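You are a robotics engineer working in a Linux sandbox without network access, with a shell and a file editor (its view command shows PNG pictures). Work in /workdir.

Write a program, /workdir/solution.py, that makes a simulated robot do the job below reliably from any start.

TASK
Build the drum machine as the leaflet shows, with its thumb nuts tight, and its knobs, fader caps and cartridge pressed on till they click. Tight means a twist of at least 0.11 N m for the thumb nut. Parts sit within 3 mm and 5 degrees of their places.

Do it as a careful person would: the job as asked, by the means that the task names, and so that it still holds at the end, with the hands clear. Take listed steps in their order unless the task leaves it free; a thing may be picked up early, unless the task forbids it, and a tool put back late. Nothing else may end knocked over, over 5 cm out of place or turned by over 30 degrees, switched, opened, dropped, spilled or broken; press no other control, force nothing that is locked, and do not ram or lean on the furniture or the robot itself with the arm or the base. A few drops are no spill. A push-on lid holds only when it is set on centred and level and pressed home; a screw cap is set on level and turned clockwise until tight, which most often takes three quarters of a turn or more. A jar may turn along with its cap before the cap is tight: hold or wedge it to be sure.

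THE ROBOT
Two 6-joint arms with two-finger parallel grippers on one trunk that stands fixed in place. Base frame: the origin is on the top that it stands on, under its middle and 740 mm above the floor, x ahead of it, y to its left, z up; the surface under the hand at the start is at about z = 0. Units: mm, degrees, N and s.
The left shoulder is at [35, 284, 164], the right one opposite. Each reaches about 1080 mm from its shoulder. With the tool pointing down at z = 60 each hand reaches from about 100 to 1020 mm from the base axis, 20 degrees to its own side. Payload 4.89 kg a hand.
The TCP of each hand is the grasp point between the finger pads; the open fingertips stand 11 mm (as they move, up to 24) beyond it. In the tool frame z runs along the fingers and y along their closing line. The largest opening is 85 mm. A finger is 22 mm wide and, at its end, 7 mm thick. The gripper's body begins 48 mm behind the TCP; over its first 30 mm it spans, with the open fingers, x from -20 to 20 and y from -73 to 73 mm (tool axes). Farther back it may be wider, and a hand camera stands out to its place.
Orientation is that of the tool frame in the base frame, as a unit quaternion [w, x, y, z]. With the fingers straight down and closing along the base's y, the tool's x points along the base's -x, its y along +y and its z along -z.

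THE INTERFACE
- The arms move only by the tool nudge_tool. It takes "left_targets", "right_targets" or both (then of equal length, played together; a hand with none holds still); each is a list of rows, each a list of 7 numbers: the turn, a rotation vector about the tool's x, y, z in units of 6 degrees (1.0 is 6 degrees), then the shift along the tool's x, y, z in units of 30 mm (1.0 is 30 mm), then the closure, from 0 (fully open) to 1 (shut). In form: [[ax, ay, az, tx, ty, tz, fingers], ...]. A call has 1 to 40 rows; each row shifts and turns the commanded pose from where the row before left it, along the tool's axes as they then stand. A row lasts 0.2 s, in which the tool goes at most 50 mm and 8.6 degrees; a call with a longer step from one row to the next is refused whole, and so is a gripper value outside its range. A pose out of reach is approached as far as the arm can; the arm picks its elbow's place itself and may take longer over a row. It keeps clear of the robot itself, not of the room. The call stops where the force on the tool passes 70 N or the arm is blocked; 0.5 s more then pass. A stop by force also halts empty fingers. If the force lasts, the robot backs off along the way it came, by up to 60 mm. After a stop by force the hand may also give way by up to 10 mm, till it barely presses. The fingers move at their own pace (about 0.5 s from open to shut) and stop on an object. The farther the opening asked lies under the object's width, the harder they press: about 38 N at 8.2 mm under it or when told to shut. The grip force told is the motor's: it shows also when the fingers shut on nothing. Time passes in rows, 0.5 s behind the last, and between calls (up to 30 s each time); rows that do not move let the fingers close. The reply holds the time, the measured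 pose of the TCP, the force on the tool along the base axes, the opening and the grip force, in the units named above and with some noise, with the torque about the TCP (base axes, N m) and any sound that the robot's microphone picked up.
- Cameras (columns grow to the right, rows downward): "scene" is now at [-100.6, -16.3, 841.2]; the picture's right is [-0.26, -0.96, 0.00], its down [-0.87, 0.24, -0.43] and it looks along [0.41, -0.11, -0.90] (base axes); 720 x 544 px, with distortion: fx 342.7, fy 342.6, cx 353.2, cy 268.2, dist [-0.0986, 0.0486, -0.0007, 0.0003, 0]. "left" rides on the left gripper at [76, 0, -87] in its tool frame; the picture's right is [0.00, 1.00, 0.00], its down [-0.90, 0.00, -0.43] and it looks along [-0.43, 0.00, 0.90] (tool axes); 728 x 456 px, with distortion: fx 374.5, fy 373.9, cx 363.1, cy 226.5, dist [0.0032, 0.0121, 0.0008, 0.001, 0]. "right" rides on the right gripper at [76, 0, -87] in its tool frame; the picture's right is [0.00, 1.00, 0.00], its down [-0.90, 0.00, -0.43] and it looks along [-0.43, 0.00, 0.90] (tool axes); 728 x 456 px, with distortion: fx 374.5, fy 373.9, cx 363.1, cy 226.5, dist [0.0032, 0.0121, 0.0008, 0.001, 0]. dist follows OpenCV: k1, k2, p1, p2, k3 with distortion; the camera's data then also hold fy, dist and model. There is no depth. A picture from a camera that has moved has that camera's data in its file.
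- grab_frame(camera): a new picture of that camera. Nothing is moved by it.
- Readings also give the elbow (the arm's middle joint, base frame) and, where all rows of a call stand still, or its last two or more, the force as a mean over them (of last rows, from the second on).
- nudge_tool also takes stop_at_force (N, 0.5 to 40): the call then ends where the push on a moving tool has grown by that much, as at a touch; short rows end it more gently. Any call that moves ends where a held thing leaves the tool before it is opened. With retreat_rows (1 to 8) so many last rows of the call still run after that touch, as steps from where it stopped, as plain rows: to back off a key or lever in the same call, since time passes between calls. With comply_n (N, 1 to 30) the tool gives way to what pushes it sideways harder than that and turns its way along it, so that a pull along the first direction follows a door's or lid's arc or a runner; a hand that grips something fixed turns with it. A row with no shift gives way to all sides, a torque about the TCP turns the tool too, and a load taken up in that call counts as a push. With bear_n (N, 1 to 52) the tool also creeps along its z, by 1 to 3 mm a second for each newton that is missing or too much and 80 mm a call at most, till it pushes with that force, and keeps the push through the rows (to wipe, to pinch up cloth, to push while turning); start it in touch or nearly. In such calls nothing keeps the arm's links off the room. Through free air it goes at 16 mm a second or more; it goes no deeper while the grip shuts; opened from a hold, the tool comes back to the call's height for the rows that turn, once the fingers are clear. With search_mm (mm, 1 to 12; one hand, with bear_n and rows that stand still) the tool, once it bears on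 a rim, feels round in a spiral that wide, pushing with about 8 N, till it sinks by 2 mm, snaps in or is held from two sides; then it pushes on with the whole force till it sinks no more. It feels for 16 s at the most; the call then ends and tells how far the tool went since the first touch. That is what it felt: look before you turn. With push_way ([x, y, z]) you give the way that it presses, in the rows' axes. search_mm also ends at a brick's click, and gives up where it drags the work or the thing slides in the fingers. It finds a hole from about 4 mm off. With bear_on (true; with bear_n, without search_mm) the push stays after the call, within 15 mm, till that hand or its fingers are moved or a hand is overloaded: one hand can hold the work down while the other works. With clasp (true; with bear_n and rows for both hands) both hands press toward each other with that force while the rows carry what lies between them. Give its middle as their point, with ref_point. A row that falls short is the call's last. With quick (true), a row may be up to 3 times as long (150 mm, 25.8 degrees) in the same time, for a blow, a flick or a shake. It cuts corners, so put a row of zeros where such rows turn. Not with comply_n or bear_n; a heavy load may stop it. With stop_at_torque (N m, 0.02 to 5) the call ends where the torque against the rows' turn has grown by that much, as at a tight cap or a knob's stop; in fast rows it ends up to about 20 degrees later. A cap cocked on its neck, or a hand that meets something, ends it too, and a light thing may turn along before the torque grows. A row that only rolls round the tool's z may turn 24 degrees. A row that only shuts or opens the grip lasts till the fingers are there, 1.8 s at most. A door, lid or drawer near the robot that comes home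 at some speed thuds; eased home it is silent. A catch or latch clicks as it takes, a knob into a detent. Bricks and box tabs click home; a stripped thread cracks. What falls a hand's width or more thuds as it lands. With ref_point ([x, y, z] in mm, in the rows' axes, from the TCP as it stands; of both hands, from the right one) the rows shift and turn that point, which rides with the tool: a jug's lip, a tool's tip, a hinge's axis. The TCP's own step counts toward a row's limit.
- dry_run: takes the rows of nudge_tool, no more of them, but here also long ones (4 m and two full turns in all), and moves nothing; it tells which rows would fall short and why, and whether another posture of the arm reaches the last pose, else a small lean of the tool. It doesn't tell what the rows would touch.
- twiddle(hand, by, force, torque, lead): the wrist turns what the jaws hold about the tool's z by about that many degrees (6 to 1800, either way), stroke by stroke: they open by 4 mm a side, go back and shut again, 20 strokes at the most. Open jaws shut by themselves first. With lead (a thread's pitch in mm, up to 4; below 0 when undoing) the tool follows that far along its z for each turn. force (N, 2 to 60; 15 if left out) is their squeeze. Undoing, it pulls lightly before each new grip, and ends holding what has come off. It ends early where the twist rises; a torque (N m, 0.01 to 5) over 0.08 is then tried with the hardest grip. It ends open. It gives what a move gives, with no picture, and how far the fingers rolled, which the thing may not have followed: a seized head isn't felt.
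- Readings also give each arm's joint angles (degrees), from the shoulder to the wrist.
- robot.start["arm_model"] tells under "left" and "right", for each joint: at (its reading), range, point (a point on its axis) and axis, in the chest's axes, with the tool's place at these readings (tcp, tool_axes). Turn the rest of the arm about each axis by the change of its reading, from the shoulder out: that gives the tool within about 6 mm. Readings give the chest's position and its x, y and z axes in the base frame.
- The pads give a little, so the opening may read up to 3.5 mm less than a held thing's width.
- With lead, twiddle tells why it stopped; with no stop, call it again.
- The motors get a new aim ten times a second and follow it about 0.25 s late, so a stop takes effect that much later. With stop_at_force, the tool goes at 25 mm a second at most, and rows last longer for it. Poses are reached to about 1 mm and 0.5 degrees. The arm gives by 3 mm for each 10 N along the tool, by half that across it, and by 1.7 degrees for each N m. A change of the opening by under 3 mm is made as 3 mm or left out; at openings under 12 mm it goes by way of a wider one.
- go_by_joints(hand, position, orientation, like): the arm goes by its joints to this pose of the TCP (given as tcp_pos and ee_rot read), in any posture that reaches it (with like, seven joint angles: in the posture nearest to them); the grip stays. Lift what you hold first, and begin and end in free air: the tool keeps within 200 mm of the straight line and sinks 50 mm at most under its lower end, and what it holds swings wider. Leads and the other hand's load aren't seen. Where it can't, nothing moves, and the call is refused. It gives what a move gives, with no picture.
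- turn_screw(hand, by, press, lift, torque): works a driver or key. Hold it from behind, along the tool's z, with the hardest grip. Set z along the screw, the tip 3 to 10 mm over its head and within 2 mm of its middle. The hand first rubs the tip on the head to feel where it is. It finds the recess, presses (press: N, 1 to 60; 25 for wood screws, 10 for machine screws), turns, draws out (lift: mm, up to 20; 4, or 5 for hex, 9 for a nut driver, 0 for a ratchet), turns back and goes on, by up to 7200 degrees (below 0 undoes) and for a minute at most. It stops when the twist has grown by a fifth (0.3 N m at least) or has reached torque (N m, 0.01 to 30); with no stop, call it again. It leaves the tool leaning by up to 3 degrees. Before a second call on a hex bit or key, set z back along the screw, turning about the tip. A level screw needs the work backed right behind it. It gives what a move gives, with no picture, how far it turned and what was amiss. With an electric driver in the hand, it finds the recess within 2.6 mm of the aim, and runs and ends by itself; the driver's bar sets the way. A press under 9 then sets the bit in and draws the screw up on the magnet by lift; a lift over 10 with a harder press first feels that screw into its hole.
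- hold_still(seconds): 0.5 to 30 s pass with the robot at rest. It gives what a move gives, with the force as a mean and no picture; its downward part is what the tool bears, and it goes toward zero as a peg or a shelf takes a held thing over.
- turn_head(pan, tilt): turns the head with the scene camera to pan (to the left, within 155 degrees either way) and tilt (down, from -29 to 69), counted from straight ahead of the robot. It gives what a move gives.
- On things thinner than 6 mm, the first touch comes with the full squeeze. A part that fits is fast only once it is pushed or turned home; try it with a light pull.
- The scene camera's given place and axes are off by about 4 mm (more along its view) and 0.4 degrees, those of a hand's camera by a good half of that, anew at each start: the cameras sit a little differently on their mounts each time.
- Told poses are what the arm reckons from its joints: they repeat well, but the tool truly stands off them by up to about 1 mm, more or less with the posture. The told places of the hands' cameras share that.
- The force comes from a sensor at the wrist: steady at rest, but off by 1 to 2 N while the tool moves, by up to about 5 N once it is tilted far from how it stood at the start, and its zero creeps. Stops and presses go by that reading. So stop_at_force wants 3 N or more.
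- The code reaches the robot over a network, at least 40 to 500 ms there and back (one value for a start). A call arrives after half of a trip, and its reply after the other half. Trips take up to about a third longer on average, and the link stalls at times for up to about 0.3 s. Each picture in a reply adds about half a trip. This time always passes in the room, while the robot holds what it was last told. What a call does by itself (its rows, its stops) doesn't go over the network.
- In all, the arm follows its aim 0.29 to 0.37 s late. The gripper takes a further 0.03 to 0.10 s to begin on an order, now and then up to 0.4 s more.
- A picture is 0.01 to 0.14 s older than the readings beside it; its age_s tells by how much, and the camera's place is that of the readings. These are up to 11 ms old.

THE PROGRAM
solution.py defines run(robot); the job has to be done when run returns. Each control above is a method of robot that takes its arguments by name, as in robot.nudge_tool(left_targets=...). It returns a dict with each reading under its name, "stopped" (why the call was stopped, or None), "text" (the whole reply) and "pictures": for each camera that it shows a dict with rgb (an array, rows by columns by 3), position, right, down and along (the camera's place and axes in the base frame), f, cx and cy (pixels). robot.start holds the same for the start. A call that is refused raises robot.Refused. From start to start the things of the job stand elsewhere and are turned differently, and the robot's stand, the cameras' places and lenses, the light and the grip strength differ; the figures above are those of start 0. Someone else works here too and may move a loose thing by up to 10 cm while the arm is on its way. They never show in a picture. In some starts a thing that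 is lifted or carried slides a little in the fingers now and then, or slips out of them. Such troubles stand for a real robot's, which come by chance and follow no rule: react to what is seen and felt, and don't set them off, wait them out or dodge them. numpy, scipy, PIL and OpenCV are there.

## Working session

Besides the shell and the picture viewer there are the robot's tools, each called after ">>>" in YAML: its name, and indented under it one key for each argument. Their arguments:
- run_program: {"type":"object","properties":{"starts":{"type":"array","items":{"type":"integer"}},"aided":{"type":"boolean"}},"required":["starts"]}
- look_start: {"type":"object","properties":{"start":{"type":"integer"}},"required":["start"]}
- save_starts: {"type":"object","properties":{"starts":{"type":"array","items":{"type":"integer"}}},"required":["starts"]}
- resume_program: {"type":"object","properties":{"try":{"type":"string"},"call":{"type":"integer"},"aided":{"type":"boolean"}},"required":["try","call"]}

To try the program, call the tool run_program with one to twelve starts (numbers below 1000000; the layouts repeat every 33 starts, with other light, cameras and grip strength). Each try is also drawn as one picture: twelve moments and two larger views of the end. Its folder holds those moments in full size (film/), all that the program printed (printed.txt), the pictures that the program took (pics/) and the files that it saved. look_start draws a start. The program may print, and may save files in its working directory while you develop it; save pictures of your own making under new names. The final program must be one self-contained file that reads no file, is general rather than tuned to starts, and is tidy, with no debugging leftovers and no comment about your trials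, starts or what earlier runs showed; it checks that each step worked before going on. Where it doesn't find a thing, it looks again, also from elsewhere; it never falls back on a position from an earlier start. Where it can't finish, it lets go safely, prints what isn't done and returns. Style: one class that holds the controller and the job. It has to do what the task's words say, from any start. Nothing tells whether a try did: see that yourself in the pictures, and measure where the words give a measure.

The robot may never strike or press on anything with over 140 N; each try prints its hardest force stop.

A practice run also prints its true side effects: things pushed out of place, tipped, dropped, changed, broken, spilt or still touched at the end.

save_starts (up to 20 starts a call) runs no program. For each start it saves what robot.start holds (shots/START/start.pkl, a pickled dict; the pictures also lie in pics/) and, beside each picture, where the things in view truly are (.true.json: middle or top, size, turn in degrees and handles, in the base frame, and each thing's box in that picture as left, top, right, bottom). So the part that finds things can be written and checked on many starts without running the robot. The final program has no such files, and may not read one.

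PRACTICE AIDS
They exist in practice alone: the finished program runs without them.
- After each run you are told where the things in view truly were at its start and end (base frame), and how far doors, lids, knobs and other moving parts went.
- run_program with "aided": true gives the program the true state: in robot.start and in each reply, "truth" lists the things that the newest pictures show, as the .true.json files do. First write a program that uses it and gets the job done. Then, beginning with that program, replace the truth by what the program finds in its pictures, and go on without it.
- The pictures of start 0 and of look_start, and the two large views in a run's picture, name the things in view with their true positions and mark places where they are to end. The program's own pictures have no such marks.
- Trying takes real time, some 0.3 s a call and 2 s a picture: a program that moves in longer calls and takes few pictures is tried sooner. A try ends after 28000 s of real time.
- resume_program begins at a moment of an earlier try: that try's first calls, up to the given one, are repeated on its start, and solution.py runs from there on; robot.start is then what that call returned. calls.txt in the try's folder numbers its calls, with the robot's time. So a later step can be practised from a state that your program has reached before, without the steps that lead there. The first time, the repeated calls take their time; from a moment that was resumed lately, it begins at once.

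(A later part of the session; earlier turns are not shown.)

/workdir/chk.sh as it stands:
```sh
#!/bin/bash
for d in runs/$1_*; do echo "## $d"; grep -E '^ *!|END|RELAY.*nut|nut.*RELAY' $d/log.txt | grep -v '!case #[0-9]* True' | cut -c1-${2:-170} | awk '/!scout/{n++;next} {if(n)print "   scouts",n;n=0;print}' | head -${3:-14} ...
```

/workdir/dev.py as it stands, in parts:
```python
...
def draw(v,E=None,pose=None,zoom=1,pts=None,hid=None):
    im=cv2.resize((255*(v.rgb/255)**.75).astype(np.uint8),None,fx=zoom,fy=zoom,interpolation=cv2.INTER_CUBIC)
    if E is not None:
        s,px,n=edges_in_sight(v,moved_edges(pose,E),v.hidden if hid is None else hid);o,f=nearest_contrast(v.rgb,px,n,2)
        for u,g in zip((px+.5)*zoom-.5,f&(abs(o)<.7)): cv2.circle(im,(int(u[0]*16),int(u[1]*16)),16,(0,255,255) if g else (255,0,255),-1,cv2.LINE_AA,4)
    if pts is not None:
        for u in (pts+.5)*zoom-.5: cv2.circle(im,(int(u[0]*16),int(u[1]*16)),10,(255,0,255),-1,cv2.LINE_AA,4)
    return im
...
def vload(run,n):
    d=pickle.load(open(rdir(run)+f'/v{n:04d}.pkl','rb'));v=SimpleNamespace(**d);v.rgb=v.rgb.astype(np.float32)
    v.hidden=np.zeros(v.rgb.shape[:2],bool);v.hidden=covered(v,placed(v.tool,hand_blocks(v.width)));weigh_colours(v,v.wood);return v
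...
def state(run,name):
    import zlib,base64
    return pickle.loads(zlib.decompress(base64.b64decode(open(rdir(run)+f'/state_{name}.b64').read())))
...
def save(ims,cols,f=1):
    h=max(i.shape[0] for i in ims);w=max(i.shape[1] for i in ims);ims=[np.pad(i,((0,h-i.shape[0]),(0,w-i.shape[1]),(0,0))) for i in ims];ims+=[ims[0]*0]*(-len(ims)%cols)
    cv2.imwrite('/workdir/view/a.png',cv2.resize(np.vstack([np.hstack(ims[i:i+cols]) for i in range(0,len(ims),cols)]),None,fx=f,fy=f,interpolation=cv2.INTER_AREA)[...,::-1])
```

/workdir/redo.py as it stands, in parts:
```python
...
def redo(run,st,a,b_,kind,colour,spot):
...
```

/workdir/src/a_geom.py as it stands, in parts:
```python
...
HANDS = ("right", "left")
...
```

```bash
cd /workdir; ./chk.sh 038 170 12
```

```text
## runs/038_start100
END #498 t=1569
## runs/038_start101
  !LOST #37 0.0 [387.2 214.6  41.9   0.2   0.   60.3]
  !take FAILED #39 40.0 seen True [387.3 213.7   0.    0.    0.   60.3]
  !take FAILED #41 40.0 seen False [387.3 213.7   0.    0.    0.   60.3]
  !take FAILED #124 40.0 seen True [ 74.8 129.9   0.    0.    0.   68.2]
  !take FAILED #149 40.0 seen True [ 140.9 -187.4    0.     0.     0.    75.8]
  !take FAILED #451 36.0 seen True [ 445.  -342.7    7.    90.     0.    70. ]
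END #503 t=1731
## runs/038_start102
   scouts 1
  !case #256 False [313.8 -98.7  -0.1   0.    0.  -90. ] [313.8 -98.7  -0.1   0.    0.  -90. ]
  !case #260 False [312.9 -98.5   0.7  -0.    0.1 -89.6] [312.9 -98.5   0.7  -0.    0.1 -89.6]
  !case #264 False [312.8 -98.3   0.5  -0.    0.1 -89.6] [312.8 -98.3   0.5  -0.    0.1 -89.6]
  !inspect #273-279 yellow nut [332.1 125.3   9. ] (array([332.4, 125. ,   6.4]), 'tilt 15 low -1.5') []
  !recover #279 True t=734 cpu=30
  !case #287 False [312.6 -97.2   0.9   0.1   0.  -89.5] [312.6 -97.2   0.9   0.1   0.  -89.5]
  !take FAILED #438 36.0 seen False [225.9 113.6   7.   90.   -0.  -96.3]
  !take FAILED #473 36.0 seen False [225.9 113.5   7.   90.   -0.  -97.7]
END #541 t=1720
## runs/038_start103
  !take FAILED #36 40.0 seen True [ 75.6 -66.8   0.    0.    0.   49.6]
  !#63 nudge r {'stop_at_force': 6.0} [257.8, -157.6, 91.3] F [0.0, 0.3, 0.0] w 0.0 stopped in row 7 (right hand): the held thing left the tool; the commanded pose is now
  !LOST #69 0.0 [ 257.4 -158.2   72.     0.    -0.2    0. ]
  !insert #69 pad False [-0.3 -0.1 16.7]  case [ 312.5 -250.2    0.1  -90.1]
  !inspect #72-80 red pad [ 253.2 -157.7   45. ] (array([ 256.1, -158. ,   29.3]), 'tilt 8 low 15.5') []
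  !pick_up #86 left True w 26.8 28 cost 0 lean 7 -> 0 goal tilt 0
  !inspect #94-101 red pad [446.6  81.9   9. ] (array([444.8,  81.8,  12.4]), 'tilt 1 low 0.4') []
  !recover #101 True t=266 cpu=12
  !LOST #106 0.0 [445.4  81.6  41.8  -0.1   0.1  29.5]
  !take FAILED #108 40.0 seen True [445.2  82.1   0.    0.    0.   29.8]
  !take FAILED #110 40.0 seen False [445.2  82.1   0.    0.    0.   29.8]
  !#343 nudge l  [168.2, -236.9, 138.2] F [1.0, 0.4, -0.5] w 0.0 stopped in row 7 (left hand): the held thing left the tool; the commanded pose is now the measured one 
## runs/038_start104
  !#83 nudge l  [392.3, -85.5, 139.1] F [0.4, -0.3, -0.2] w 0.0 stopped in row 8 (left hand): the held thing left the tool; the commanded pose is now the measured one {'h
  !fly FAILED #83 left [ 311.  -250.4  140.     0.1   -0.    89.7] [392.3 -85.5 139.1  -0.1  -0.4  98.8]
  !LOST #83 0.0 [392.3 -85.5 139.1  -0.1  -0.4  98.8]
  !inspect #86-93 yellow pad [421.9 -20.4   9. ] (array([421.4, -22.3,  12.7]), 'tilt 1 low 0.7') []
  !recover #93 True t=217 cpu=11
  !take FAILED #494 22.0 seen True [ 488.7 -363.8    0.     0.     0.    99.1]
END #523 t=1685
## runs/038_start105
  !LOST #224 0.0 [ 190.   154.7   31.8    0.2    0.2 -149.9]
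  !take FAILED #226 32.0 seen True [189.3 154.8   0.    0.    0.    0.1]
  !take FAILED #228 32.0 seen False [189.3 154.8   0.    0.    0.    0.1]
 take #306 yellow nut right [ 32.3 306.8   0.    0.    0.    0.1] cost 46 RELAY [296.8 101.9  32.    0.  -12.   40. ] tool [  0.  -12.   70.1]
  !#451 nudge r  [259.8, 106.2, 140.6] F [0.5, -0.4, -1.0] w 0.0 stopped in row 7 (right hand): the held thing left the tool; the commanded pose is now the measured one {
  !LOST #451 0.0 [ 259.8  106.2  140.6    0.3    0.1 -149.7]
  !inspect #455-461 black cap [278.4  66.    9. ] (array([278.5,  67.7,   6.7]), 'tilt 90 low -0.4') []
  !pick_up #466 left True w 24.1 24 cost 6 lean 25 -> 65 goal tilt 0
  !inspect #473-479 black cap [399.7 107.7   9. ] (array([401.4, 108.2,   9.5]), 'tilt 2 low -0.2') []
  !recover #479 True t=1682 cpu=52
END #552 t=1846
## runs/038_start106
END #517 t=1726
## runs/038_start107
  !LOST #94 0.0 [ 433.1    0.2   41.3   -0.1    0.2 -129.2]
  !take FAILED #96 40.0 seen True [433.2   0.3   0.    0.    0.   50.6]
  !take FAILED #98 40.0 seen False [433.2   0.3   0.    0.    0.   50.6]
END #512 t=1790
## runs/038_start108
  !#282 nudge l  [526.3, 35.4, 139.5] F [0.6, 0.2, -0.2] w 0.0 stopped in row 7 (left hand): the held thing left the tool; the commanded pose is now the measured one 
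  !LOST #282 0.0 [526.3  35.4 139.5   0.1  -0.2 -30.5]
  !inspect #285-292 yellow nut [509.4  19.    9. ] (array([510.5,  21.5,   8.2]), 'tilt 55 low -0.1') []
  !#297 nudge l  [507.1, 20.4, 140.3] F [0.1, 0.2, -0.4] w 0.0 stopped in row 7 (left hand): the held thing left the tool; the commanded pose is now the measured one {'he
  !pick_up #297 left True w 0.0 19 cost 3 lean 0 -> 45 goal tilt 10
  !LOST #297 0.0 [507.1  20.4 140.3  -0.   -0.1  20.4]
  !inspect #301-308 yellow nut [441.4  60.3   9. ] (array([442. ,  62.2,   9.7]), 'tilt 94 low -0.1') []
  !pick_up #313 left True w 19.7 18 cost 9 lean 25 -> 59 goal tilt 10
  !inspect #321-328 yellow nut [234.8   8.6   9. ] (array([234.7,   9.4,   6.3]), 'tilt 12 low -1.3') []
  !recover #328 True t=1008 cpu=33
END #554 t=1785
## runs/038_start109
  !#147 nudge r {'stop_at_force': 6.48} [211.1, -145.7, 86.8] F [0.2, 1.2, -0.6] w 0.0 stopped in row 8 (right hand): the held thing left the tool; the commanded pose is 
  !LOST #153 0.0 [ 211.9 -146.1   69.7    0.3  -12.1 -179.9]
  !insert #153 pad False [ 1.  -0.2 14.6]  case [ 262.8 -150.1   -0.5  -90.1]
  !inspect #156-165 green pad [ 206.6 -146.5   45. ] (array([ 208.6, -159.2,   37.9]), 'tilt 72 low 15.4') []
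  !pick_up #175 left False w 42.9 37 cost 48 lean 0 -> 0 goal tilt 72
  !inspect #180-190 green pad [ 207.9 -154.5   45. ] None []
  !inspect #193-201 green pad [ 323.7 -174.3   45. ] None []
  !inspect #201-207 green pad [ 323.9 -135.3   45. ] None []
  !inspect #207-213 green pad [292.  -71.7  45. ] None []
  !inspect #223-229 green pad [278.5 -39.2  45. ] None []
  !case #237 False [ 263.4 -157.2    0.2    0.     0.   -89.2] [ 263.4 -157.2    0.2    0.     0.   -89.2]
  !inspect #240-246 green pad [298.  -26.6  45. ] None []
## runs/038_start110
   scouts 1
  !#208 nudge r  [254.2, -768.6, 81.9] F [-0.9, 0.8, -0.7] w 0.0 stopped in row 8 (right hand): the held thing left the tool; the commanded pose is now the measured one 
  !LOST #209 0.0 [ 254.2 -768.6   81.9   -2.    -0.1 -174.7]
  !take_panel FAILED #211
  !lay_panel #234 False [ 342.5 -111.5   -0.8   -0.    -0.1 -171.8]
  !take_panel FAILED #238
  !#248 nudge r  [249.1, -769.0, 70.0] F [-0.6, 0.0, -0.3] w 0.0 stopped in row 6 (right hand): the held thing left the tool; the commanded pose is now the measured one 
  !LOST #249 0.0 [ 249.1 -769.    70.    -1.3   -0.2 -168.9]
  !take_panel FAILED #251
END #563 t=1820
## runs/038_start111
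  !LOST #179 0.0 [311.    5.1  41.5  -0.  -12.1  32.4]
  !take FAILED #181 40.0 seen True [313.7   7.1   0.    0.    0.   32.1]
  !take FAILED #183 40.0 seen False [313.7   7.1   0.    0.    0.   32.1]
END #515 t=1739
```

```bash
cd /workdir && awk '/^== 6 /{p=1} p' runs/038_start109/log.txt | cut -c1-190 | head -90
```

```text
== 6 green pad #132 t=301 cpu=11
 take #132 green pad right [136.5 300.3   0.    0.    0.   47.4] cost 22  tool [ -0.  -12.  137.4]
   .133 nudge l  [-227.5, 285.2, 667.8] F [0.1, 0.3, 0.0] w 0.0  
   .134 nudge r  [141.3, 294.6, 138.2] F [0.0, 0.5, 0.0] w 39.9  
   .135 nudge r  [141.3, 294.6, 138.3] F [0.0, 0.5, 0.0] w 39.9  
   .136 nudge r  [139.0, 297.6, 139.2] F [0.7, -0.3, -0.3] w 39.9  
   .137 look r
   .138 nudge r  [141.8, 295.5, 115.5] F [0.4, 0.5, -0.1] w 39.9  
   .139 nudge r {'stop_at_force': 6.48} [141.7, 295.9, 65.4] F [0.8, 0.3, -0.7] w 39.9  
   .140 nudge r {'stop_at_force': 6.48} [138.0, 299.4, 41.6] F [0.6, 0.3, -0.2] w 39.9  
   .141 nudge r  [138.0, 299.4, 41.6] F [0.1, 0.4, -0.5] w 26.7  
   .142 nudge r  [141.9, 295.7, 61.9] F [0.9, -0.4, -1.0] w 26.7  
   .143 nudge r  [141.6, 295.3, 139.7] F [0.7, 0.7, -0.6] w 26.7  
   .144 nudge r  [210.9, -145.3, 138.7] F [0.2, 1.1, -0.7] w 26.7  
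   .145 look r
  held #145 pad [ 0.5 -0.3 -0.2] [ 0.1  0.3 -0. ] 0.81 66 []
   .146 nudge r  [211.1, -145.9, 120.5] F [0.4, 0.8, -0.3] w 26.7  
  !#147 nudge r {'stop_at_force': 6.48} [211.1, -145.7, 86.8] F [0.2, 1.2, -0.6] w 0.0 stopped in row 8 (right hand): the held thing left the tool; the commanded pose is now the measured one
   .148 nudge r {'stop_at_force': 6.48} [210.7, -145.8, 72.4] F [0.0, 0.6, 0.3] w 0.0  
   .149 nudge r  [210.7, -145.8, 72.4] F [0.1, 0.9, 0.2] w 0.0  
   .150 nudge r  [210.7, -145.8, 72.4] F [0.3, 0.9, 0.2] w 0.0  
   .151 nudge r  [211.9, -146.2, 72.5] F [0.4, 0.7, 0.6] w 0.0  
   .152 nudge r {'stop_at_force': 5.48} [211.8, -146.1, 69.8] F [1.1, 1.1, 0.7] w 0.0 stopped in row 3 (right hand):  changed 
   .153 nudge r {'stop_at_force': 5.48} [211.9, -146.1, 69.7] F [1.0, 1.2, 1.3] w 0.0 stopped in row 2 (right hand):  changed 
  !LOST #153 0.0 [ 211.9 -146.1   69.7    0.3  -12.1 -179.9]
  !insert #153 pad False [ 1.  -0.2 14.6]  case [ 262.8 -150.1   -0.5  -90.1]
   .154 nudge r  [211.2, -146.4, 140.3] F [0.4, 0.5, -0.8] w 0.0  
   .155 nudge r  [249.5, -145.8, 329.9] F [0.1, 1.0, -0.6] w 0.0  
   .156 look r
   .157 nudge r  [159.2, -225.6, 607.6] F [0.4, 0.5, -0.7] w 0.0  
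   .158 nudge l  [200.6, -17.3, 142.6] F [-0.3, 1.3, 1.1] w 0.0  
   .159 nudge l  [200.6, -17.2, 142.7] F [-0.3, 1.1, 0.8] w 0.0  
   .160 look l
   .161 nudge r  [-227.9, -286.9, 666.6] F [-0.4, 0.7, -0.3] w 0.0  
   .162 nudge l  [97.6, -218.5, 140.4] F [0.2, 1.2, 0.0] w 0.0  
   .163 look l
   .164 nudge l  [322.5, -205.4, 140.5] F [-0.7, 0.4, -0.1] w 0.0  
   .165 look l
  !inspect #156-165 green pad [ 206.6 -146.5   45. ] (array([ 208.6, -159.2,   37.9]), 'tilt 72 low 15.4') []
   .166 nudge l  [208.5, -156.0, 141.2] F [0.5, 0.5, 0.2] w 49.5  
   .167 nudge l  [208.0, -156.7, 115.1] F [0.5, 0.3, 0.3] w 49.5  
   .168 nudge l {'stop_at_force': 6.0} [208.0, -157.5, 60.7] F [-0.2, 0.5, 0.3] w 49.5 stopped in row 14 (left hand):  changed 
   .169 nudge l {'stop_at_force': 6.0} [207.3, -156.5, 54.5] F [-0.1, 0.8, 0.6] w 49.5  
   .170 nudge l  [207.8, -153.9, 57.0] F [-0.7, 11.2, 7.7] w 26.7  
   .171 nudge l  [207.9, -153.9, 57.0] F [-0.7, 11.0, 7.9] w 26.7  
   .172 nudge l {'stop_at_force': 4.0} [207.7, -153.7, 57.1] F [0.0, 4.5, 0.6] w 26.7 stopped in row 3 (left hand):  changed  
   .173 nudge l {'stop_at_force': 4.0} [207.6, -155.0, 56.9] F [0.5, 0.7, 0.4] w 27.1 stopped in row 2 (left hand):  changed  
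   .174 nudge l  [207.4, -156.4, 56.5] F [0.4, -0.9, 0.6] w 42.9  
   .175 nudge l  [207.6, -154.9, 139.6] F [-0.1, 0.5, 0.2] w 42.9  
  !pick_up #175 left False w 42.9 37 cost 48 lean 0 -> 0 goal tilt 72
   .176 nudge l  [161.1, 230.8, 602.3] F [-0.4, 0.7, -0.2] w 42.9  
   .177 nudge l  [161.4, 230.7, 602.3] F [-0.3, 0.4, -0.4] w 42.9  
   .178 nudge l  [159.8, 225.5, 607.4] F [-0.1, 1.3, 0.0] w 42.9  
   .179 nudge r  [249.1, -153.9, 329.4] F [-0.3, 0.7, -0.6] w 0.0  
   .180 look r
  !case #180 True [ 263.1 -150.3   -0.2   -0.     0.   -90.1] [ 263.3 -157.2   -0.1   -0.     0.   -89.2]
   .181 nudge r  [159.6, -225.8, 606.7] F [-0.1, 1.1, -0.2] w 0.0  
   .182 nudge l  [202.4, -23.1, 140.7] F [0.3, 0.3, 0.4] w 0.0  
   .183 nudge l  [202.4, -23.1, 140.9] F [0.0, 0.2, 0.1] w 0.0  
   .184 look l
   .185 nudge r  [-227.2, -287.9, 666.7] F [0.2, 0.4, 0.2] w 0.0  
   .186 nudge r  [-227.1, -287.7, 666.7] F [0.0, 0.5, -0.4] w 0.0  
   .187 nudge l  [100.6, -225.4, 140.0] F [0.1, 1.1, 0.2] w 0.0  
   .188 look l
   .189 nudge l  [324.9, -213.3, 140.6] F [-0.1, 0.6, -0.1] w 0.0  
   .190 look l
  !inspect #180-190 green pad [ 207.9 -154.5   45. ] None []
   .191 nudge l  [158.8, 227.4, 606.8] F [-0.4, -0.3, -0.1] w 0.0  
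   .192 nudge r  [249.8, -189.4, 329.8] F [-0.6, 0.8, -0.1] w 0.0  
   .193 look r
   .194 nudge r  [159.5, -226.0, 607.3] F [-0.1, 0.2, -0.8] w 0.0  
   .195 nudge l  [315.7, -44.2, 141.3] F [0.0, 0.4, 0.2] w 0.0  
   .196 look l
   .197 nudge r  [49.4, -202.5, 606.8] F [0.4, 0.5, -0.7] w 0.0  
   .198 nudge l  [214.3, -245.2, 140.6] F [-0.1, 0.7, 0.0] w 0.0  
   .199 look l
   .200 nudge l  [439.9, -232.5, 140.3] F [-0.1, 0.8, -0.4] w 0.0  
   .201 look l
  !inspect #193-201 green pad [ 323.7 -174.3   45. ] None []
   .202 nudge l  [316.3, -5.6, 140.6] F [0.4, -0.2, -0.2] w 0.0  
   .203 look l
   .204 nudge l  [214.7, -206.1, 140.2] F [-0.2, 0.3, -0.6] w 0.0  
   .205 look l
   .206 nudge l  [440.6, -193.5, 139.7] F [-0.1, 0.3, -0.5] w 0.0  
   .207 look l
  !inspect #201-207 green pad [ 323.9 -135.3   45. ] None []
   .208 nudge l  [284.5, 58.8, 140.3] F [0.6, 0.8, 0.3] w 0.0  
   .209 look l
   .210 nudge l  [182.6, -143.1, 139.8] F [0.1, 1.9, 0.3] w 0.0  
   .211 look l
```

```bash
cd /workdir && cat redo.py; cat dev.py; grep -E '^ *!' runs/038_start109/log.txt | cut -c1-150 | tail -32
```

```text
from dev import *
def redo(run,st,a,b_,kind,colour,spot):
    b=bot(run,st);spot=np.array(spot);S=[];ims=[]
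    for n in vlist(run):
        if a<n<=b_:
            v=vload(run,n);b.case=v.case;b.panel=v.panel;b.loose=v.loose;b.fitted=v.fitted
            S.append(sight(b.without_known(v,colour),kind,colour,spot));ims.append(v)
    print(run,[s is not None and s.whole.sum() for s in S],[(p.kind,p.colour,p.pose[:2,3]) for p in b.loose if p.colour==colour])
    S=[s for s in S if s];pose=None
    if len(S)>1:
        pose,mis=fit_fallen(S,kind,spot,b.floor_at(spot));c=corners_of(kind,pose)
        print('  floor',b.floor_at(spot),b.floor_at(c.mean(0)),'low',c[:,2].min(),'misfit',mis,'tilt',np.degrees(np.arccos(pose[2,2])),c.mean(0))
    return [cv2.resize(crop(v,spot,80,2,pts=None if pose is None else project(v,filled(placed(pose,SHAPES[kind]),12))),(300,300)) for v in ims]
if __name__=='__main__':
  ims=redo('035_start3','17',891,897,'knob','blue',[410.6,-3.2,9])
  ims+=redo('035_start31','20',946,952,'cartridge','orange',[500,-370.9,9])
  ims+=redo('035_start31','20',962,968,'cartridge','orange',[523.6,-362.5,9])
  ims+=redo('035_start30','20',806,812,'cartridge','orange',[364.8,-385,45])
  save(ims,3,1)
import glob,pickle,sys,time
open('/tmp/all.py','w').write(''.join(open(f).read() for f in sorted(glob.glob('/workdir/src/[a-g]_*.py'))));exec(compile(open('/tmp/all.py').read(),'/tmp/all.py','exec'))
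from geo import tile
np.set_printoptions(suppress=True,precision=2,linewidth=150)
def hview(e,fix=np.zeros(6)):
    (tag,rd),c,r=e;p=r['pictures'][c];tool=told_pose(p)@inverse(MOUNT);tool[:3,3]=rd[c+'_tcp_pos']
    v=make_view(p,nudged(tool@MOUNT,fix));v.tool=tool;v.hidden=covered(v,[apply(tool,b) for b in hand_blocks(rd[c+'_width'])]);return v
def draw(v,E=None,pose=None,zoom=1,pts=None,hid=None):
    im=cv2.resize((255*(v.rgb/255)**.75).astype(np.uint8),None,fx=zoom,fy=zoom,interpolation=cv2.INTER_CUBIC)
    if E is not None:
        s,px,n=edges_in_sight(v,moved_edges(pose,E),v.hidden if hid is None else hid);o,f=nearest_contrast(v.rgb,px,n,2)
        for u,g in zip((px+.5)*zoom-.5,f&(abs(o)<.7)): cv2.circle(im,(int(u[0]*16),int(u[1]*16)),16,(0,255,255) if g else (255,0,255),-1,cv2.LINE_AA,4)
    if pts is not None:
        for u in (pts+.5)*zoom-.5: cv2.circle(im,(int(u[0]*16),int(u[1]*16)),10,(255,0,255),-1,cv2.LINE_AA,4)
    return im
def ld(n): return pickle.load(open(glob.glob(f'/workdir/runs/{n}_*/pics.pkl')[0],'rb'))
def six(T): return np.r_[T[:3,3],rotvec(turn(z=-heading(T))@T)[:2],heading(T)]
from scipy.optimize import least_squares
def refine(model,d0,views,poses,spread=[3,3,2,.5,.5,1],reaches=(4,3,2,2),pr=.05):
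    keys=list(d0);nk=len(keys);x=np.r_[list(d0.values()),np.zeros(6*len(views))].astype(float);x0=x.copy()
    for reach in reaches:
        E=model(dict(zip(keys,x)));obs=[]
        for i,v in enumerate(views):
            s,px,n=edges_in_sight(v,moved_edges(nudged(poses[i],x[nk+6*i:nk+6*i+6]),E),v.hidden);o,f=nearest_contrast(v.rgb,px,n,reach);obs.append((np.flatnonzero(s)[f],(px+n*o[:,None])[f],n[f]))
        def g(x):
            E=model(dict(zip(keys,x)))
            return np.concatenate([((project(v,apply(nudged(poses[i],x[nk+6*i:nk+6*i+6]),E[s,:3]))-q)*n).sum(1) for i,(v,(s,q,n)) in enumerate(zip(views,obs))]+[(x-x0)[:nk]*pr,x[nk:]/np.tile(spread,len(views))])
        r=g(x);J=np.stack([(g(x+1e-4*e)-r)/1e-4 for e in np.eye(len(x))],1)
        for k in range(6):
            r=g(x);w=1/(1+(r/(reach*.25))**2);w[-len(x):]=1;x=x-np.linalg.solve(J.T@(J*w[:,None]),J.T@(w*r))
    print({k:round(float(v),2) for k,v in zip(keys,x)},np.median(abs(r)))
    return dict(zip(keys,x)),[nudged(p,x[nk+6*i:nk+6*i+6]) for i,p in enumerate(poses)]
import json
SURVEYS={int(p.split('start')[1].split('/')[0]):p for p in sorted(glob.glob('/workdir/runs/01[12]_*/pics.pkl'))}
def truth(k): return json.load(open(f'/workdir/shots/{k%33}/pics/000_scene.true.json'))['things']
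def refine_sil(model,d0,views,pose,colour,spread=[1,1,.4,.01,.01,3],pr=.2,reaches=(6,4,3,2,2),lean_=0.01):
    keys=list(d0);nk=len(keys);x=np.r_[list(d0.values()),-.6,np.zeros(6),np.zeros(6*len(views))].astype(float);x0=x.copy()
    PO=lambda x,i:nudged(nudged(pose,x[nk+1:nk+7]),x[nk+7+6*i:nk+13+6*i])
    for reach in reaches:
        B=model(dict(zip(keys,x)));obs=[]
        D=[np.vstack(model(dict(zip(keys,x[:nk]+1e-3*e))))-np.vstack(B) for e in np.eye(nk)];A=np.vstack(B)
        for i,v in enumerate(views):
            E=outline(v,B,PO(x,i));s,px,n=edges_in_sight(v,moved_edges(PO(x,i),E),v.hidden);o,f=nearest_contrast(paint_of(v,colour or v.colour),px,n,reach)
            E=E[s][f];rel=A[None]-E[:,None,:3];al=(rel*E[:,None,3:6]).sum(2);on=np.linalg.norm(rel-al[...,None]*E[:,None,3:6],axis=2)<1e-5
            ia=np.where(on&(al<0),al,-1e9).argmax(1);ib=np.where(on&(al>=0),al,1e9).argmin(1);r=np.arange(len(E));t=(-al[r,ia]/(al[r,ib]-al[r,ia]))[:,None]
            obs.append((ia,ib,t,(px+n*o[:,None])[f],n[f]))
        def g(x):
            A=np.vstack(model(dict(zip(keys,x))))
            return np.concatenate([((project(v,apply(PO(x,i),A[ia]*(1-t)+A[ib]*t))-q)*n).sum(1)+x[nk] for i,(v,(ia,ib,t,q,n)) in enumerate(zip(views,obs))]+[(x-x0)[:nk]*(pr if reach<5 else 9),(x-x0)[nk:nk+7]/[.3,9,9,.01,lean_,.01,20],x[nk+7:]/np.tile(spread,len(views))])
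        r=g(x);J=np.stack([(g(x+1e-4*e)-r)/1e-4 for e in np.eye(len(x))],1)
        for k in range(6):
            r=g(x);w=1/(1+(r/(reach*.3))**2);w[-len(x):]=1;x=x-np.linalg.solve(J.T@(J*w[:,None]),J.T@(w*r))
    print({k:round(float(v),2) for k,v in zip(keys,x)},x[nk:nk+7],np.median(abs(r)).round(2),x[nk+7:].reshape(-1,6)[:,2])
    out=[]
    for i,v in enumerate(views):
        B=model(dict(zip(keys,x)));px=project(v,apply(PO(x,i),outline(v,B,PO(x,i))[:,:3]));c=px.mean(0).astype(int);r=int(abs(px-c).max()+6)
        out.append(cv2.resize(draw(v,zoom=3,pts=px)[max(0,c[1]-r)*3:(c[1]+r)*3,max(0,c[0]-r)*3:(c[0]+r)*3],(200,200),interpolation=cv2.INTER_AREA))
    return out

def vload(run,n):
    d=pickle.load(open(rdir(run)+f'/v{n:04d}.pkl','rb'));v=SimpleNamespace(**d);v.rgb=v.rgb.astype(np.float32)
    v.hidden=np.zeros(v.rgb.shape[:2],bool);v.hidden=covered(v,placed(v.tool,hand_blocks(v.width)));weigh_colours(v,v.wood);return v
def vlist(run): return sorted(int(f[-8:-4]) for f in glob.glob(rdir(run)+'/v????.pkl'))
def crop(v,P,r=60,zoom=3,pts=None,E=None,pose=None):
    c=project(v,P).astype(int);im=draw(v,E,pose,zoom=zoom,pts=pts);im=np.pad(im,((r*zoom*2,)*2,(r*zoom*2,)*2,(0,0)));c=np.clip(c,-r,[728+r,456+r])
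    return im[(c[1]+r)*zoom:(c[1]+3*r)*zoom,(c[0]+r)*zoom:(c[0]+3*r)*zoom]
def state(run,name):
    import zlib,base64
    return pickle.loads(zlib.decompress(base64.b64decode(open(rdir(run)+f'/state_{name}.b64').read())))
def rdir(run):
    import os
    return f'/workdir/runs/{run}' if os.path.isdir(f'/workdir/runs/{run}') else glob.glob(f'/workdir/runs/{run}*')[0]
def bot(run,name):
    b=DrumMachineBuilder(SimpleNamespace(start=state(run,name)['vars']['reading']));vars(b).update(state(run,name)['vars']);return b
def save(ims,cols,f=1):
    h=max(i.shape[0] for i in ims);w=max(i.shape[1] for i in ims);ims=[np.pad(i,((0,h-i.shape[0]),(0,w-i.shape[1]),(0,0))) for i in ims];ims+=[ims[0]*0]*(-len(ims)%cols)
    cv2.imwrite('/workdir/view/a.png',cv2.resize(np.vstack([np.hstack(ims[i:i+cols]) for i in range(0,len(ims),cols)]),None,fx=f,fy=f,interpolation=cv2.INTER_AREA)[...,::-1])
  !scout #277 right [ 330 -120   90]
  !scout #279 right [ 250.  -146.1    0. ]
  !scout #281 right [ 250 -190  180]
  !scout #284 left [300  60 -90]
  !scout #287 right [ 240 -120    0]
  !scout #289 right [ 330 -120   90]
  !scout #292 left [240  20   0]
  !scout #294 left [250 150 180]
  !scout #297 right [ 400 -270    0]
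  !scout #299 right [440 -40   0]
  !scout #302 left [400 140   0]
  !scout #305 right [ 430 -400  -30]
  !scout #308 left [440 120  40]
  !scout #311 right [ 400 -560    0]
  !scout #314 left [380 300   0]
  !scout #317 right [ 330 -560  -90]
  !scout #319 right [ 300. -606.  -90.]
  !inspect #321-331 green pad [ 206.9 -154.4   45. ] None []
  !inspect #334-342 green pad [292.4 -71.4  45. ] None []
  !inspect #342-349 green pad [ 325.  -136.4   45. ] None []
  !inspect #349-355 green pad [ 323.4 -175.5   45. ] None []
  !inspect #365-371 green pad [278.6 -40.   45. ] None []
  !case #379 False [ 263.4 -157.1    0.1    0.    -0.   -89.2] [ 263.4 -157.1    0.1    0.    -0.   -89.2]
  !inspect #382-389 green pad [295. -28.  45.] None []
  !case #392 False [ 263.  -157.9    0.2    0.     0.   -89. ] [ 263.  -157.9    0.2    0.     0.   -89. ]
  !case #395 False [ 263.  -157.9    0.2    0.     0.   -89. ] [ 263.  -157.9    0.2    0.     0.   -89. ]
  !case #398 False [ 263.  -157.9    0.2    0.     0.   -89. ] [ 263.  -157.9    0.2    0.     0.   -89. ]
  !case #401 False [ 263.  -157.9    0.2    0.     0.   -89. ] [ 263.  -157.9    0.2    0.     0.   -89. ]
  !inspect #401-407 green pad [288.3 -12.8  45. ] None []
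  !case #410 False [ 263.  -157.9    0.2    0.     0.   -89. ] [ 263.  -157.9    0.2    0.     0.   -89. ]
  !case #412 False [ 263.  -157.9    0.2    0.     0.   -89. ] [ 263.  -157.9    0.2    0.     0.   -89. ]
  !recover #412 False t=1109 cpu=48
```

```bash
cd /workdir && cat > s1.py <<'EOF'
from redo import *
ims=redo('038_start109','06',156,165,'pad','green',[206.6,-146.5,45])
ims+=redo('038_start109','06',180,190,'pad','green',[207.9,-154.5,45])
ims+=redo('038_start109','06',321,331,'pad','green',[207.9,-154.5,45])
save(ims,3,1)
EOF
python3 s1.py
```

```text
038_start109 [np.int64(0), np.int64(4), np.int64(4)] [('knob', 'green', array([289.06, 227.45]))]
  floor 14.0 14.0 low 15.443005306349615 misfit 1.663147732875668 tilt 71.62901945701671 [ 208.62 -159.21   37.85]
038_start109 [np.int64(3), np.int64(7), np.int64(5)] [('knob', 'green', array([289.06, 227.45]))]
  floor 14.0 14.0 low 14.304931830769323 misfit 2.0418005319894603 tilt 88.7631462596983 [ 206.86 -163.97   36.73]
038_start109 [np.int64(1), np.int64(7), np.int64(7)] [('knob', 'green', array([287.82, 226.35]))]
  floor 14.0 14.0 low 14.243518406798628 misfit 2.0194391064813506 tilt 50.50859363971226 [ 206.77 -166.13   35.17]
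```

View /workdir/view/a.png

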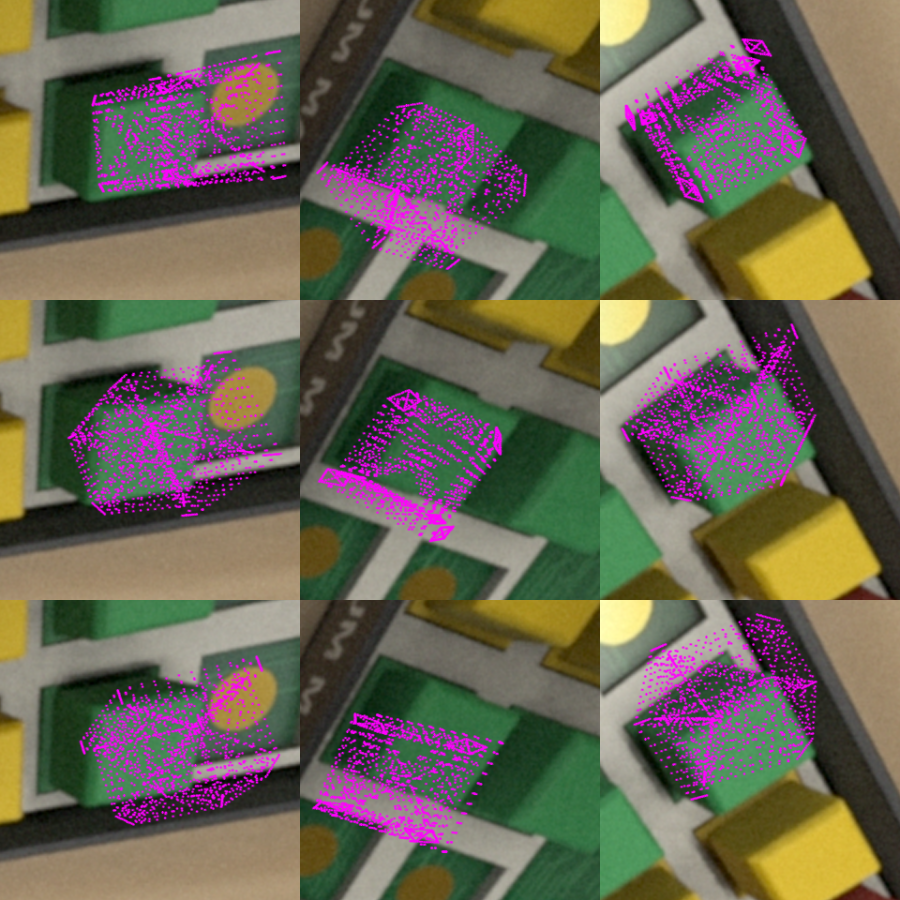

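```bash
cd /workdir && awk '/^== 9 /{p=1} /^== 10 /{p=0} p' runs/038_start110/log.txt | cut -c1-175 | sed 's/stopped in row//; s/(right hand)://; s/nudge //' | head -130
```

```text
== 9 panel #191 t=392 cpu=11
   .192 l  [158.8, 226.3, 607.0] F [1.0, -0.1, -0.5] w 0.0  
   .193 r  [299.1, -643.7, 329.2] F [-0.5, 0.8, 0.1] w 0.0  
   .194 r  [299.1, -643.6, 329.3] F [-0.5, 0.7, 0.3] w 0.0  
   .195 look r
  !scout #195 right [ 300.  -641.9  -90. ]
 panel #195 right [ 195.1 -640.3   -0.1    0.    -0.    96.1] cost 8 [-131.8  -22.    27.8   -4.3   -0.1   88.5]
   .196 r  [290.7, -169.4, 138.8] F [-0.5, 0.2, -0.1] w 30.0  
   .197 look r
   .198 r  [232.0, -769.1, 140.6] F [0.1, 0.8, 0.3] w 30.0  
   .199 look r
   .200 r  [231.2, -768.8, 125.3] F [-0.2, -0.2, -0.1] w 30.0  
   .201 r {'stop_at_force': 6.0} [231.6, -769.2, 34.5] F [-0.2, 0.5, 0.7] w 30.0  
   .202 r  [231.5, -767.7, 34.6] F [-0.6, 0.4, 0.4] w 30.0  
   .203 r  [231.5, -767.7, 34.6] F [-0.2, 0.2, 0.3] w 30.0  
   .204 r  [232.3, -768.4, 34.5] F [-0.6, 0.6, 0.2] w 30.0  
   .205 r  [232.4, -768.4, 34.4] F [-0.6, 0.4, 0.1] w 14.8  
   .206 r {'stop_at_force': 4.0} [232.7, -768.5, 27.1] F [-0.1, 0.2, 1.4] w 14.8  4   changed 
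   .207 r  [232.7, -768.4, 27.3] F [-0.7, 0.9, 1.0] w 10.4  
  !#208 r  [254.2, -768.6, 81.9] F [-0.9, 0.8, -0.7] w 0.0  8  the held thing left the tool; the commanded pose is now the measured one 
   .209 look r
  !LOST #209 0.0 [ 254.2 -768.6   81.9   -2.    -0.1 -174.7]
  panel in hand #209 None []
   .210 r  [254.2, -768.6, 81.8] F [-0.7, 0.6, -0.5] w 30.0  
   .211 r  [254.0, -768.5, 139.8] F [0.0, 0.7, -0.5] w 30.0  
  !take_panel FAILED #211
 panel #211 right [ 195.7 -640.2   -0.1    0.1   -0.    96.2] cost 8 [-131.8  -22.    27.8   -4.3   -0.1   88.5]
   .212 r  [290.0, -167.6, 140.8] F [-0.5, 0.1, 0.3] w 30.0  
   .213 look r
   .214 r  [233.8, -768.5, 139.1] F [-0.1, 0.6, -0.4] w 30.0  
   .215 r  [233.9, -768.4, 139.2] F [-0.1, 0.6, -0.1] w 30.0  
   .216 look r
   .217 r  [240.6, -768.8, 125.1] F [-0.6, 0.1, 0.1] w 30.0  
   .218 r {'stop_at_force': 6.0} [241.0, -769.1, 33.6] F [0.1, -0.1, 0.7] w 30.0  
   .219 r  [240.0, -768.3, 33.6] F [0.1, -0.1, 0.7] w 30.0  
   .220 r  [240.0, -768.3, 33.6] F [0.3, 0.0, 0.6] w 30.0  
   .221 r  [239.5, -769.4, 33.5] F [0.0, 0.2, 0.4] w 30.0  
   .222 r  [239.5, -769.3, 33.4] F [-0.3, 0.1, 0.6] w 14.8  
   .223 r {'stop_at_force': 4.0} [239.4, -769.2, 27.1] F [-0.4, 0.3, 1.1] w 14.8  4   changed 
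   .224 r  [239.4, -769.0, 27.1] F [-0.7, 0.6, 0.4] w 10.4  
   .225 r  [277.3, -769.2, 112.9] F [-0.4, 0.3, -3.8] w 10.4  
   .226 look r
  panel in hand #226 (array([-131.9,  -21.8,   28. ,   -3.8,   -0.2,   88.7]), array([ 340.6,  -69.3,   84.8,   -0.3,   -0.4, -174. ])) []
   .227 r  [447.8, -599.3, 112.8] F [-0.6, 0.3, -2.0] w 10.4  
   .228 look r
  panel in hand #228 None []
   .229 r  [447.8, -599.1, 193.2] F [-0.7, 0.4, -3.1] w 10.4  
   .230 r  [276.9, -768.7, 193.2] F [0.7, 0.8, -0.9] w 10.4  
   .231 r {'stop_at_force': 6.15} [243.0, -768.3, 35.7] F [-1.3, 0.9, 0.2] w 8.5  36   change 
   .232 r {'stop_at_force': 6.15} [242.9, -768.7, 35.6] F [-1.4, -0.1, 0.8] w 8.5  2   changed 
   .233 r  [243.2, -768.4, 35.5] F [-0.3, 0.6, 0.0] w 30.0  
   .234 r  [243.8, -768.3, 140.5] F [-0.4, 1.0, -0.3] w 30.0  
  !lay_panel #234 False [ 342.5 -111.5   -0.8   -0.    -0.1 -171.8]
 panel #234 right [ 199.9 -642.     0.     0.1   -0.1   98. ] cost 8 [-131.8  -22.    27.8   -4.3   -0.1   88.5]
   .235 r  [291.6, -167.5, 141.5] F [-0.3, -0.2, -0.3] w 30.0  
   .236 look r
   .237 r  [240.6, -769.5, 139.9] F [-0.7, 0.9, -0.2] w 30.0  
   .238 look r
  !take_panel FAILED #238
 panel #238 right [ 187.5 -645.5   -0.1    0.    -0.   101.7] cost 8 [-131.8  -22.    27.8   -4.3   -0.1   88.5]
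   .239 r  [290.6, -167.2, 141.0] F [-0.4, -0.7, -0.1] w 30.0  
   .240 look r
   .241 r  [235.7, -769.3, 140.6] F [-0.4, 0.8, -0.6] w 30.0  
   .242 look r
   .243 r  [235.7, -768.9, 125.3] F [0.1, 0.4, -0.1] w 29.6  
   .244 r {'stop_at_force': 6.0} [235.5, -769.2, 34.0] F [-0.4, 0.3, 0.2] w 29.6  
   .245 r  [235.5, -769.2, 34.0] F [-0.3, 0.2, 0.1] w 14.8  
   .246 r {'stop_at_force': 4.0} [235.5, -769.0, 27.3] F [-0.3, 0.7, 1.2] w 14.8  4   changed 
   .247 r  [235.5, -769.0, 27.4] F [-0.2, 0.5, 0.1] w 10.4  
  !#248 r  [249.1, -769.0, 70.0] F [-0.6, 0.0, -0.3] w 0.0  6  the held thing left the tool; the commanded pose is now the measured one 
   .249 look r
  !LOST #249 0.0 [ 249.1 -769.    70.    -1.3   -0.2 -168.9]
  panel in hand #249 None []
   .250 r  [249.2, -769.0, 70.0] F [-0.8, 0.1, -0.4] w 30.0  
   .251 r  [249.2, -769.0, 140.3] F [-0.4, 0.4, -0.9] w 30.0  
  !take_panel FAILED #251
 panel #251 right [ 187.3 -645.3   -0.     0.1   -0.1  101.7] cost 8 [-131.8  -22.    27.8   -4.3   -0.1   88.5]
   .252 r  [289.4, -167.7, 140.0] F [-0.7, -0.2, -0.2] w 30.0  
   .253 look r
   .254 r  [234.8, -769.3, 139.1] F [0.1, 0.5, -0.5] w 30.0  
   .255 look r
   .256 r  [236.3, -769.8, 124.3] F [-0.6, 0.0, 0.0] w 30.0  
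   .257 r {'stop_at_force': 6.0} [236.2, -770.4, 33.5] F [0.3, 0.5, 0.3] w 30.0  
   .258 r  [236.2, -770.3, 33.5] F [0.0, 0.3, 0.3] w 30.0  
   .259 r  [235.8, -769.1, 33.5] F [0.0, 0.2, -0.4] w 30.0  
   .260 r  [236.1, -770.1, 33.5] F [-0.1, 0.5, -0.1] w 30.0  
   .261 r  [236.1, -770.1, 33.6] F [0.0, 0.4, 0.1] w 14.8  
   .262 r {'stop_at_force': 4.0} [236.0, -770.1, 27.3] F [0.3, 0.3, 1.5] w 14.8  4   changed 
   .263 r  [236.0, -770.1, 27.4] F [0.3, 0.0, -0.1] w 10.4  
   .264 r  [280.4, -770.4, 112.7] F [0.0, 1.1, -4.0] w 10.4  
   .265 look r
  panel in hand #265 (array([-131.9,  -21.6,   27.9,   -4. ,   -0.1,   88.2]), array([ 346. ,  -80. ,   84.7,   -0.1,   -0.3, -167.8])) []
   .266 r  [445.5, -594.4, 113.0] F [-0.4, -0.1, -3.7] w 10.4  
   .267 look r
  panel in hand #267 (array([-131.9,  -21.6,   27.7,   -4.1,   -0.1,   87.9]), array([ 246.7,    8.7,   84.8,   -0.2,    0. , -120.1])) []
   .268 r  [460.8, -338.3, 114.2] F [0.0, 0.3, -4.1] w 10.4  
   .269 look r
  panel in hand #269 (array([-131.9,  -21.6,   27.7,   -4.1,   -0.3,   87.7]), array([122.4,  44.7,  86.5,  -0.5,  -0.1, -60. ])) []
   .270 r  [291.8, -167.4, 115.0] F [0.0, 0.2, -3.6] w 10.4  
   .271 r  [291.8, -167.4, 114.9] F [0.1, 0.0, -3.5] w 10.4  
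   .272 look r
  panel in hand #272 (array([-131.8,  -21. ,   27.1,   -4.4,   -0.2,   87.4]), array([-0.9, -0.1, 86.5, -0.4,  0.5,  0.1])) []
   .273 r  [291.8, -167.4, 114.9] F [0.0, 0.1, -3.6] w 10.4  
   .274 r  [291.8, -167.4, 114.9] F [0.0, 0.1, -3.8] w 10.4  
   .275 look r
  panel in hand #275 (array([-131.8,  -21. ,   27.1,   -4.4,   -0.2,   87.4]), array([-0.9, -0. , 86.4, -0.4,  0.6,  0.1])) []
   .276 r {'stop_at_force': 6.18} [291.0, -167.4, 85.0] F [-0.5, 0.4, -3.4] w 10.4  
   .277 r  [292.8, -168.0, 84.0] F [-0.1, 0.2, -3.1] w 10.4  
   .278 r  [291.3, -167.9, 84.0] F [-0.2, 0.2, -3.7] w 10.4  
   .279 r  [291.4, -167.9, 84.0] F [-0.1, 0.4, -3.7] w 10.4  
   .280 r  [292.0, -168.2, 84.2] F [-0.3, 0.2, -3.7] w 10.4  
   .281 r  [291.9, -168.2, 84.2] F [-0.2, 0.3, -3.5] w 10.4  
   .282 r {'stop_at_force': 6.18} [292.3, -168.4, 61.6] F [-0.7, 0.1, -2.8] w 10.4  14   change 
   .283 look r
  panel in hand #283 (array([-131.8,  -21.5,   27.3,   -4.4,   -0.4,   87. ]), array([ 0.2,  0.7, 33.9,  0.1,  0.2, -0.1])) []
   .284 r  [292.6, -168.2, 62.0] F [0.0, 0.3, 0.9] w 18.9  
   .285 r  [291.8, -168.4, 140.1] F [0.3, 0.5, -0.4] w 18.9  
   .286 look r
  lay_panel #286 True [ 0.2  0.6 34.3 -0.   0.1 -0.1]
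```

```bash
cd /workdir && cat > s1.py <<'EOF'
from dev import *
for k in range(100,112):
    r=f'038_start{k}'
    try:
        rd=state(r,'last')['vars']['reading']
        print(k,[state(r,n)['vars']['reading'][h+'_gripper_force'] for n in ('02','05') for h in HANDS])
    except Exception as e: print(k,e)
save([draw(vload('038_start110',n)) for n in (209,226,228,249)],2,0.9)
EOF
python3 s1.py; grep -n -E '^ *(20[78]|247|248)\b' runs/038_start110/calls.txt | cut -c1-400
```

```text
100 [30.3, 29.6, 29.4, 29.5]
101 [28.5, 28.1, 27.7, 28.3]
102 [24.2, 23.5, 23.9, 24.0]
103 [24.1, 24.7, 24.4, 24.3]
104 [26.7, 26.4, 26.1, 26.6]
105 [26.9, 26.3, 26.5, 26.2]
106 [21.6, 18.6, 22.1, 21.4]
107 [35.2, 34.9, 35.6, 35.9]
108 [29.7, 29.7, 29.3, 29.5]
109 [25.5, 24.8, 25.2, 25.2]
110 [30.6, 29.8, 31.0, 29.8]
111 [34.4, 34.4, 34.7, 34.3]
207:207 443.3 s nudge_tool
208:208 445.5 s nudge_tool
247:247 561.0 s nudge_tool
248:248 562.7 s nudge_tool
```

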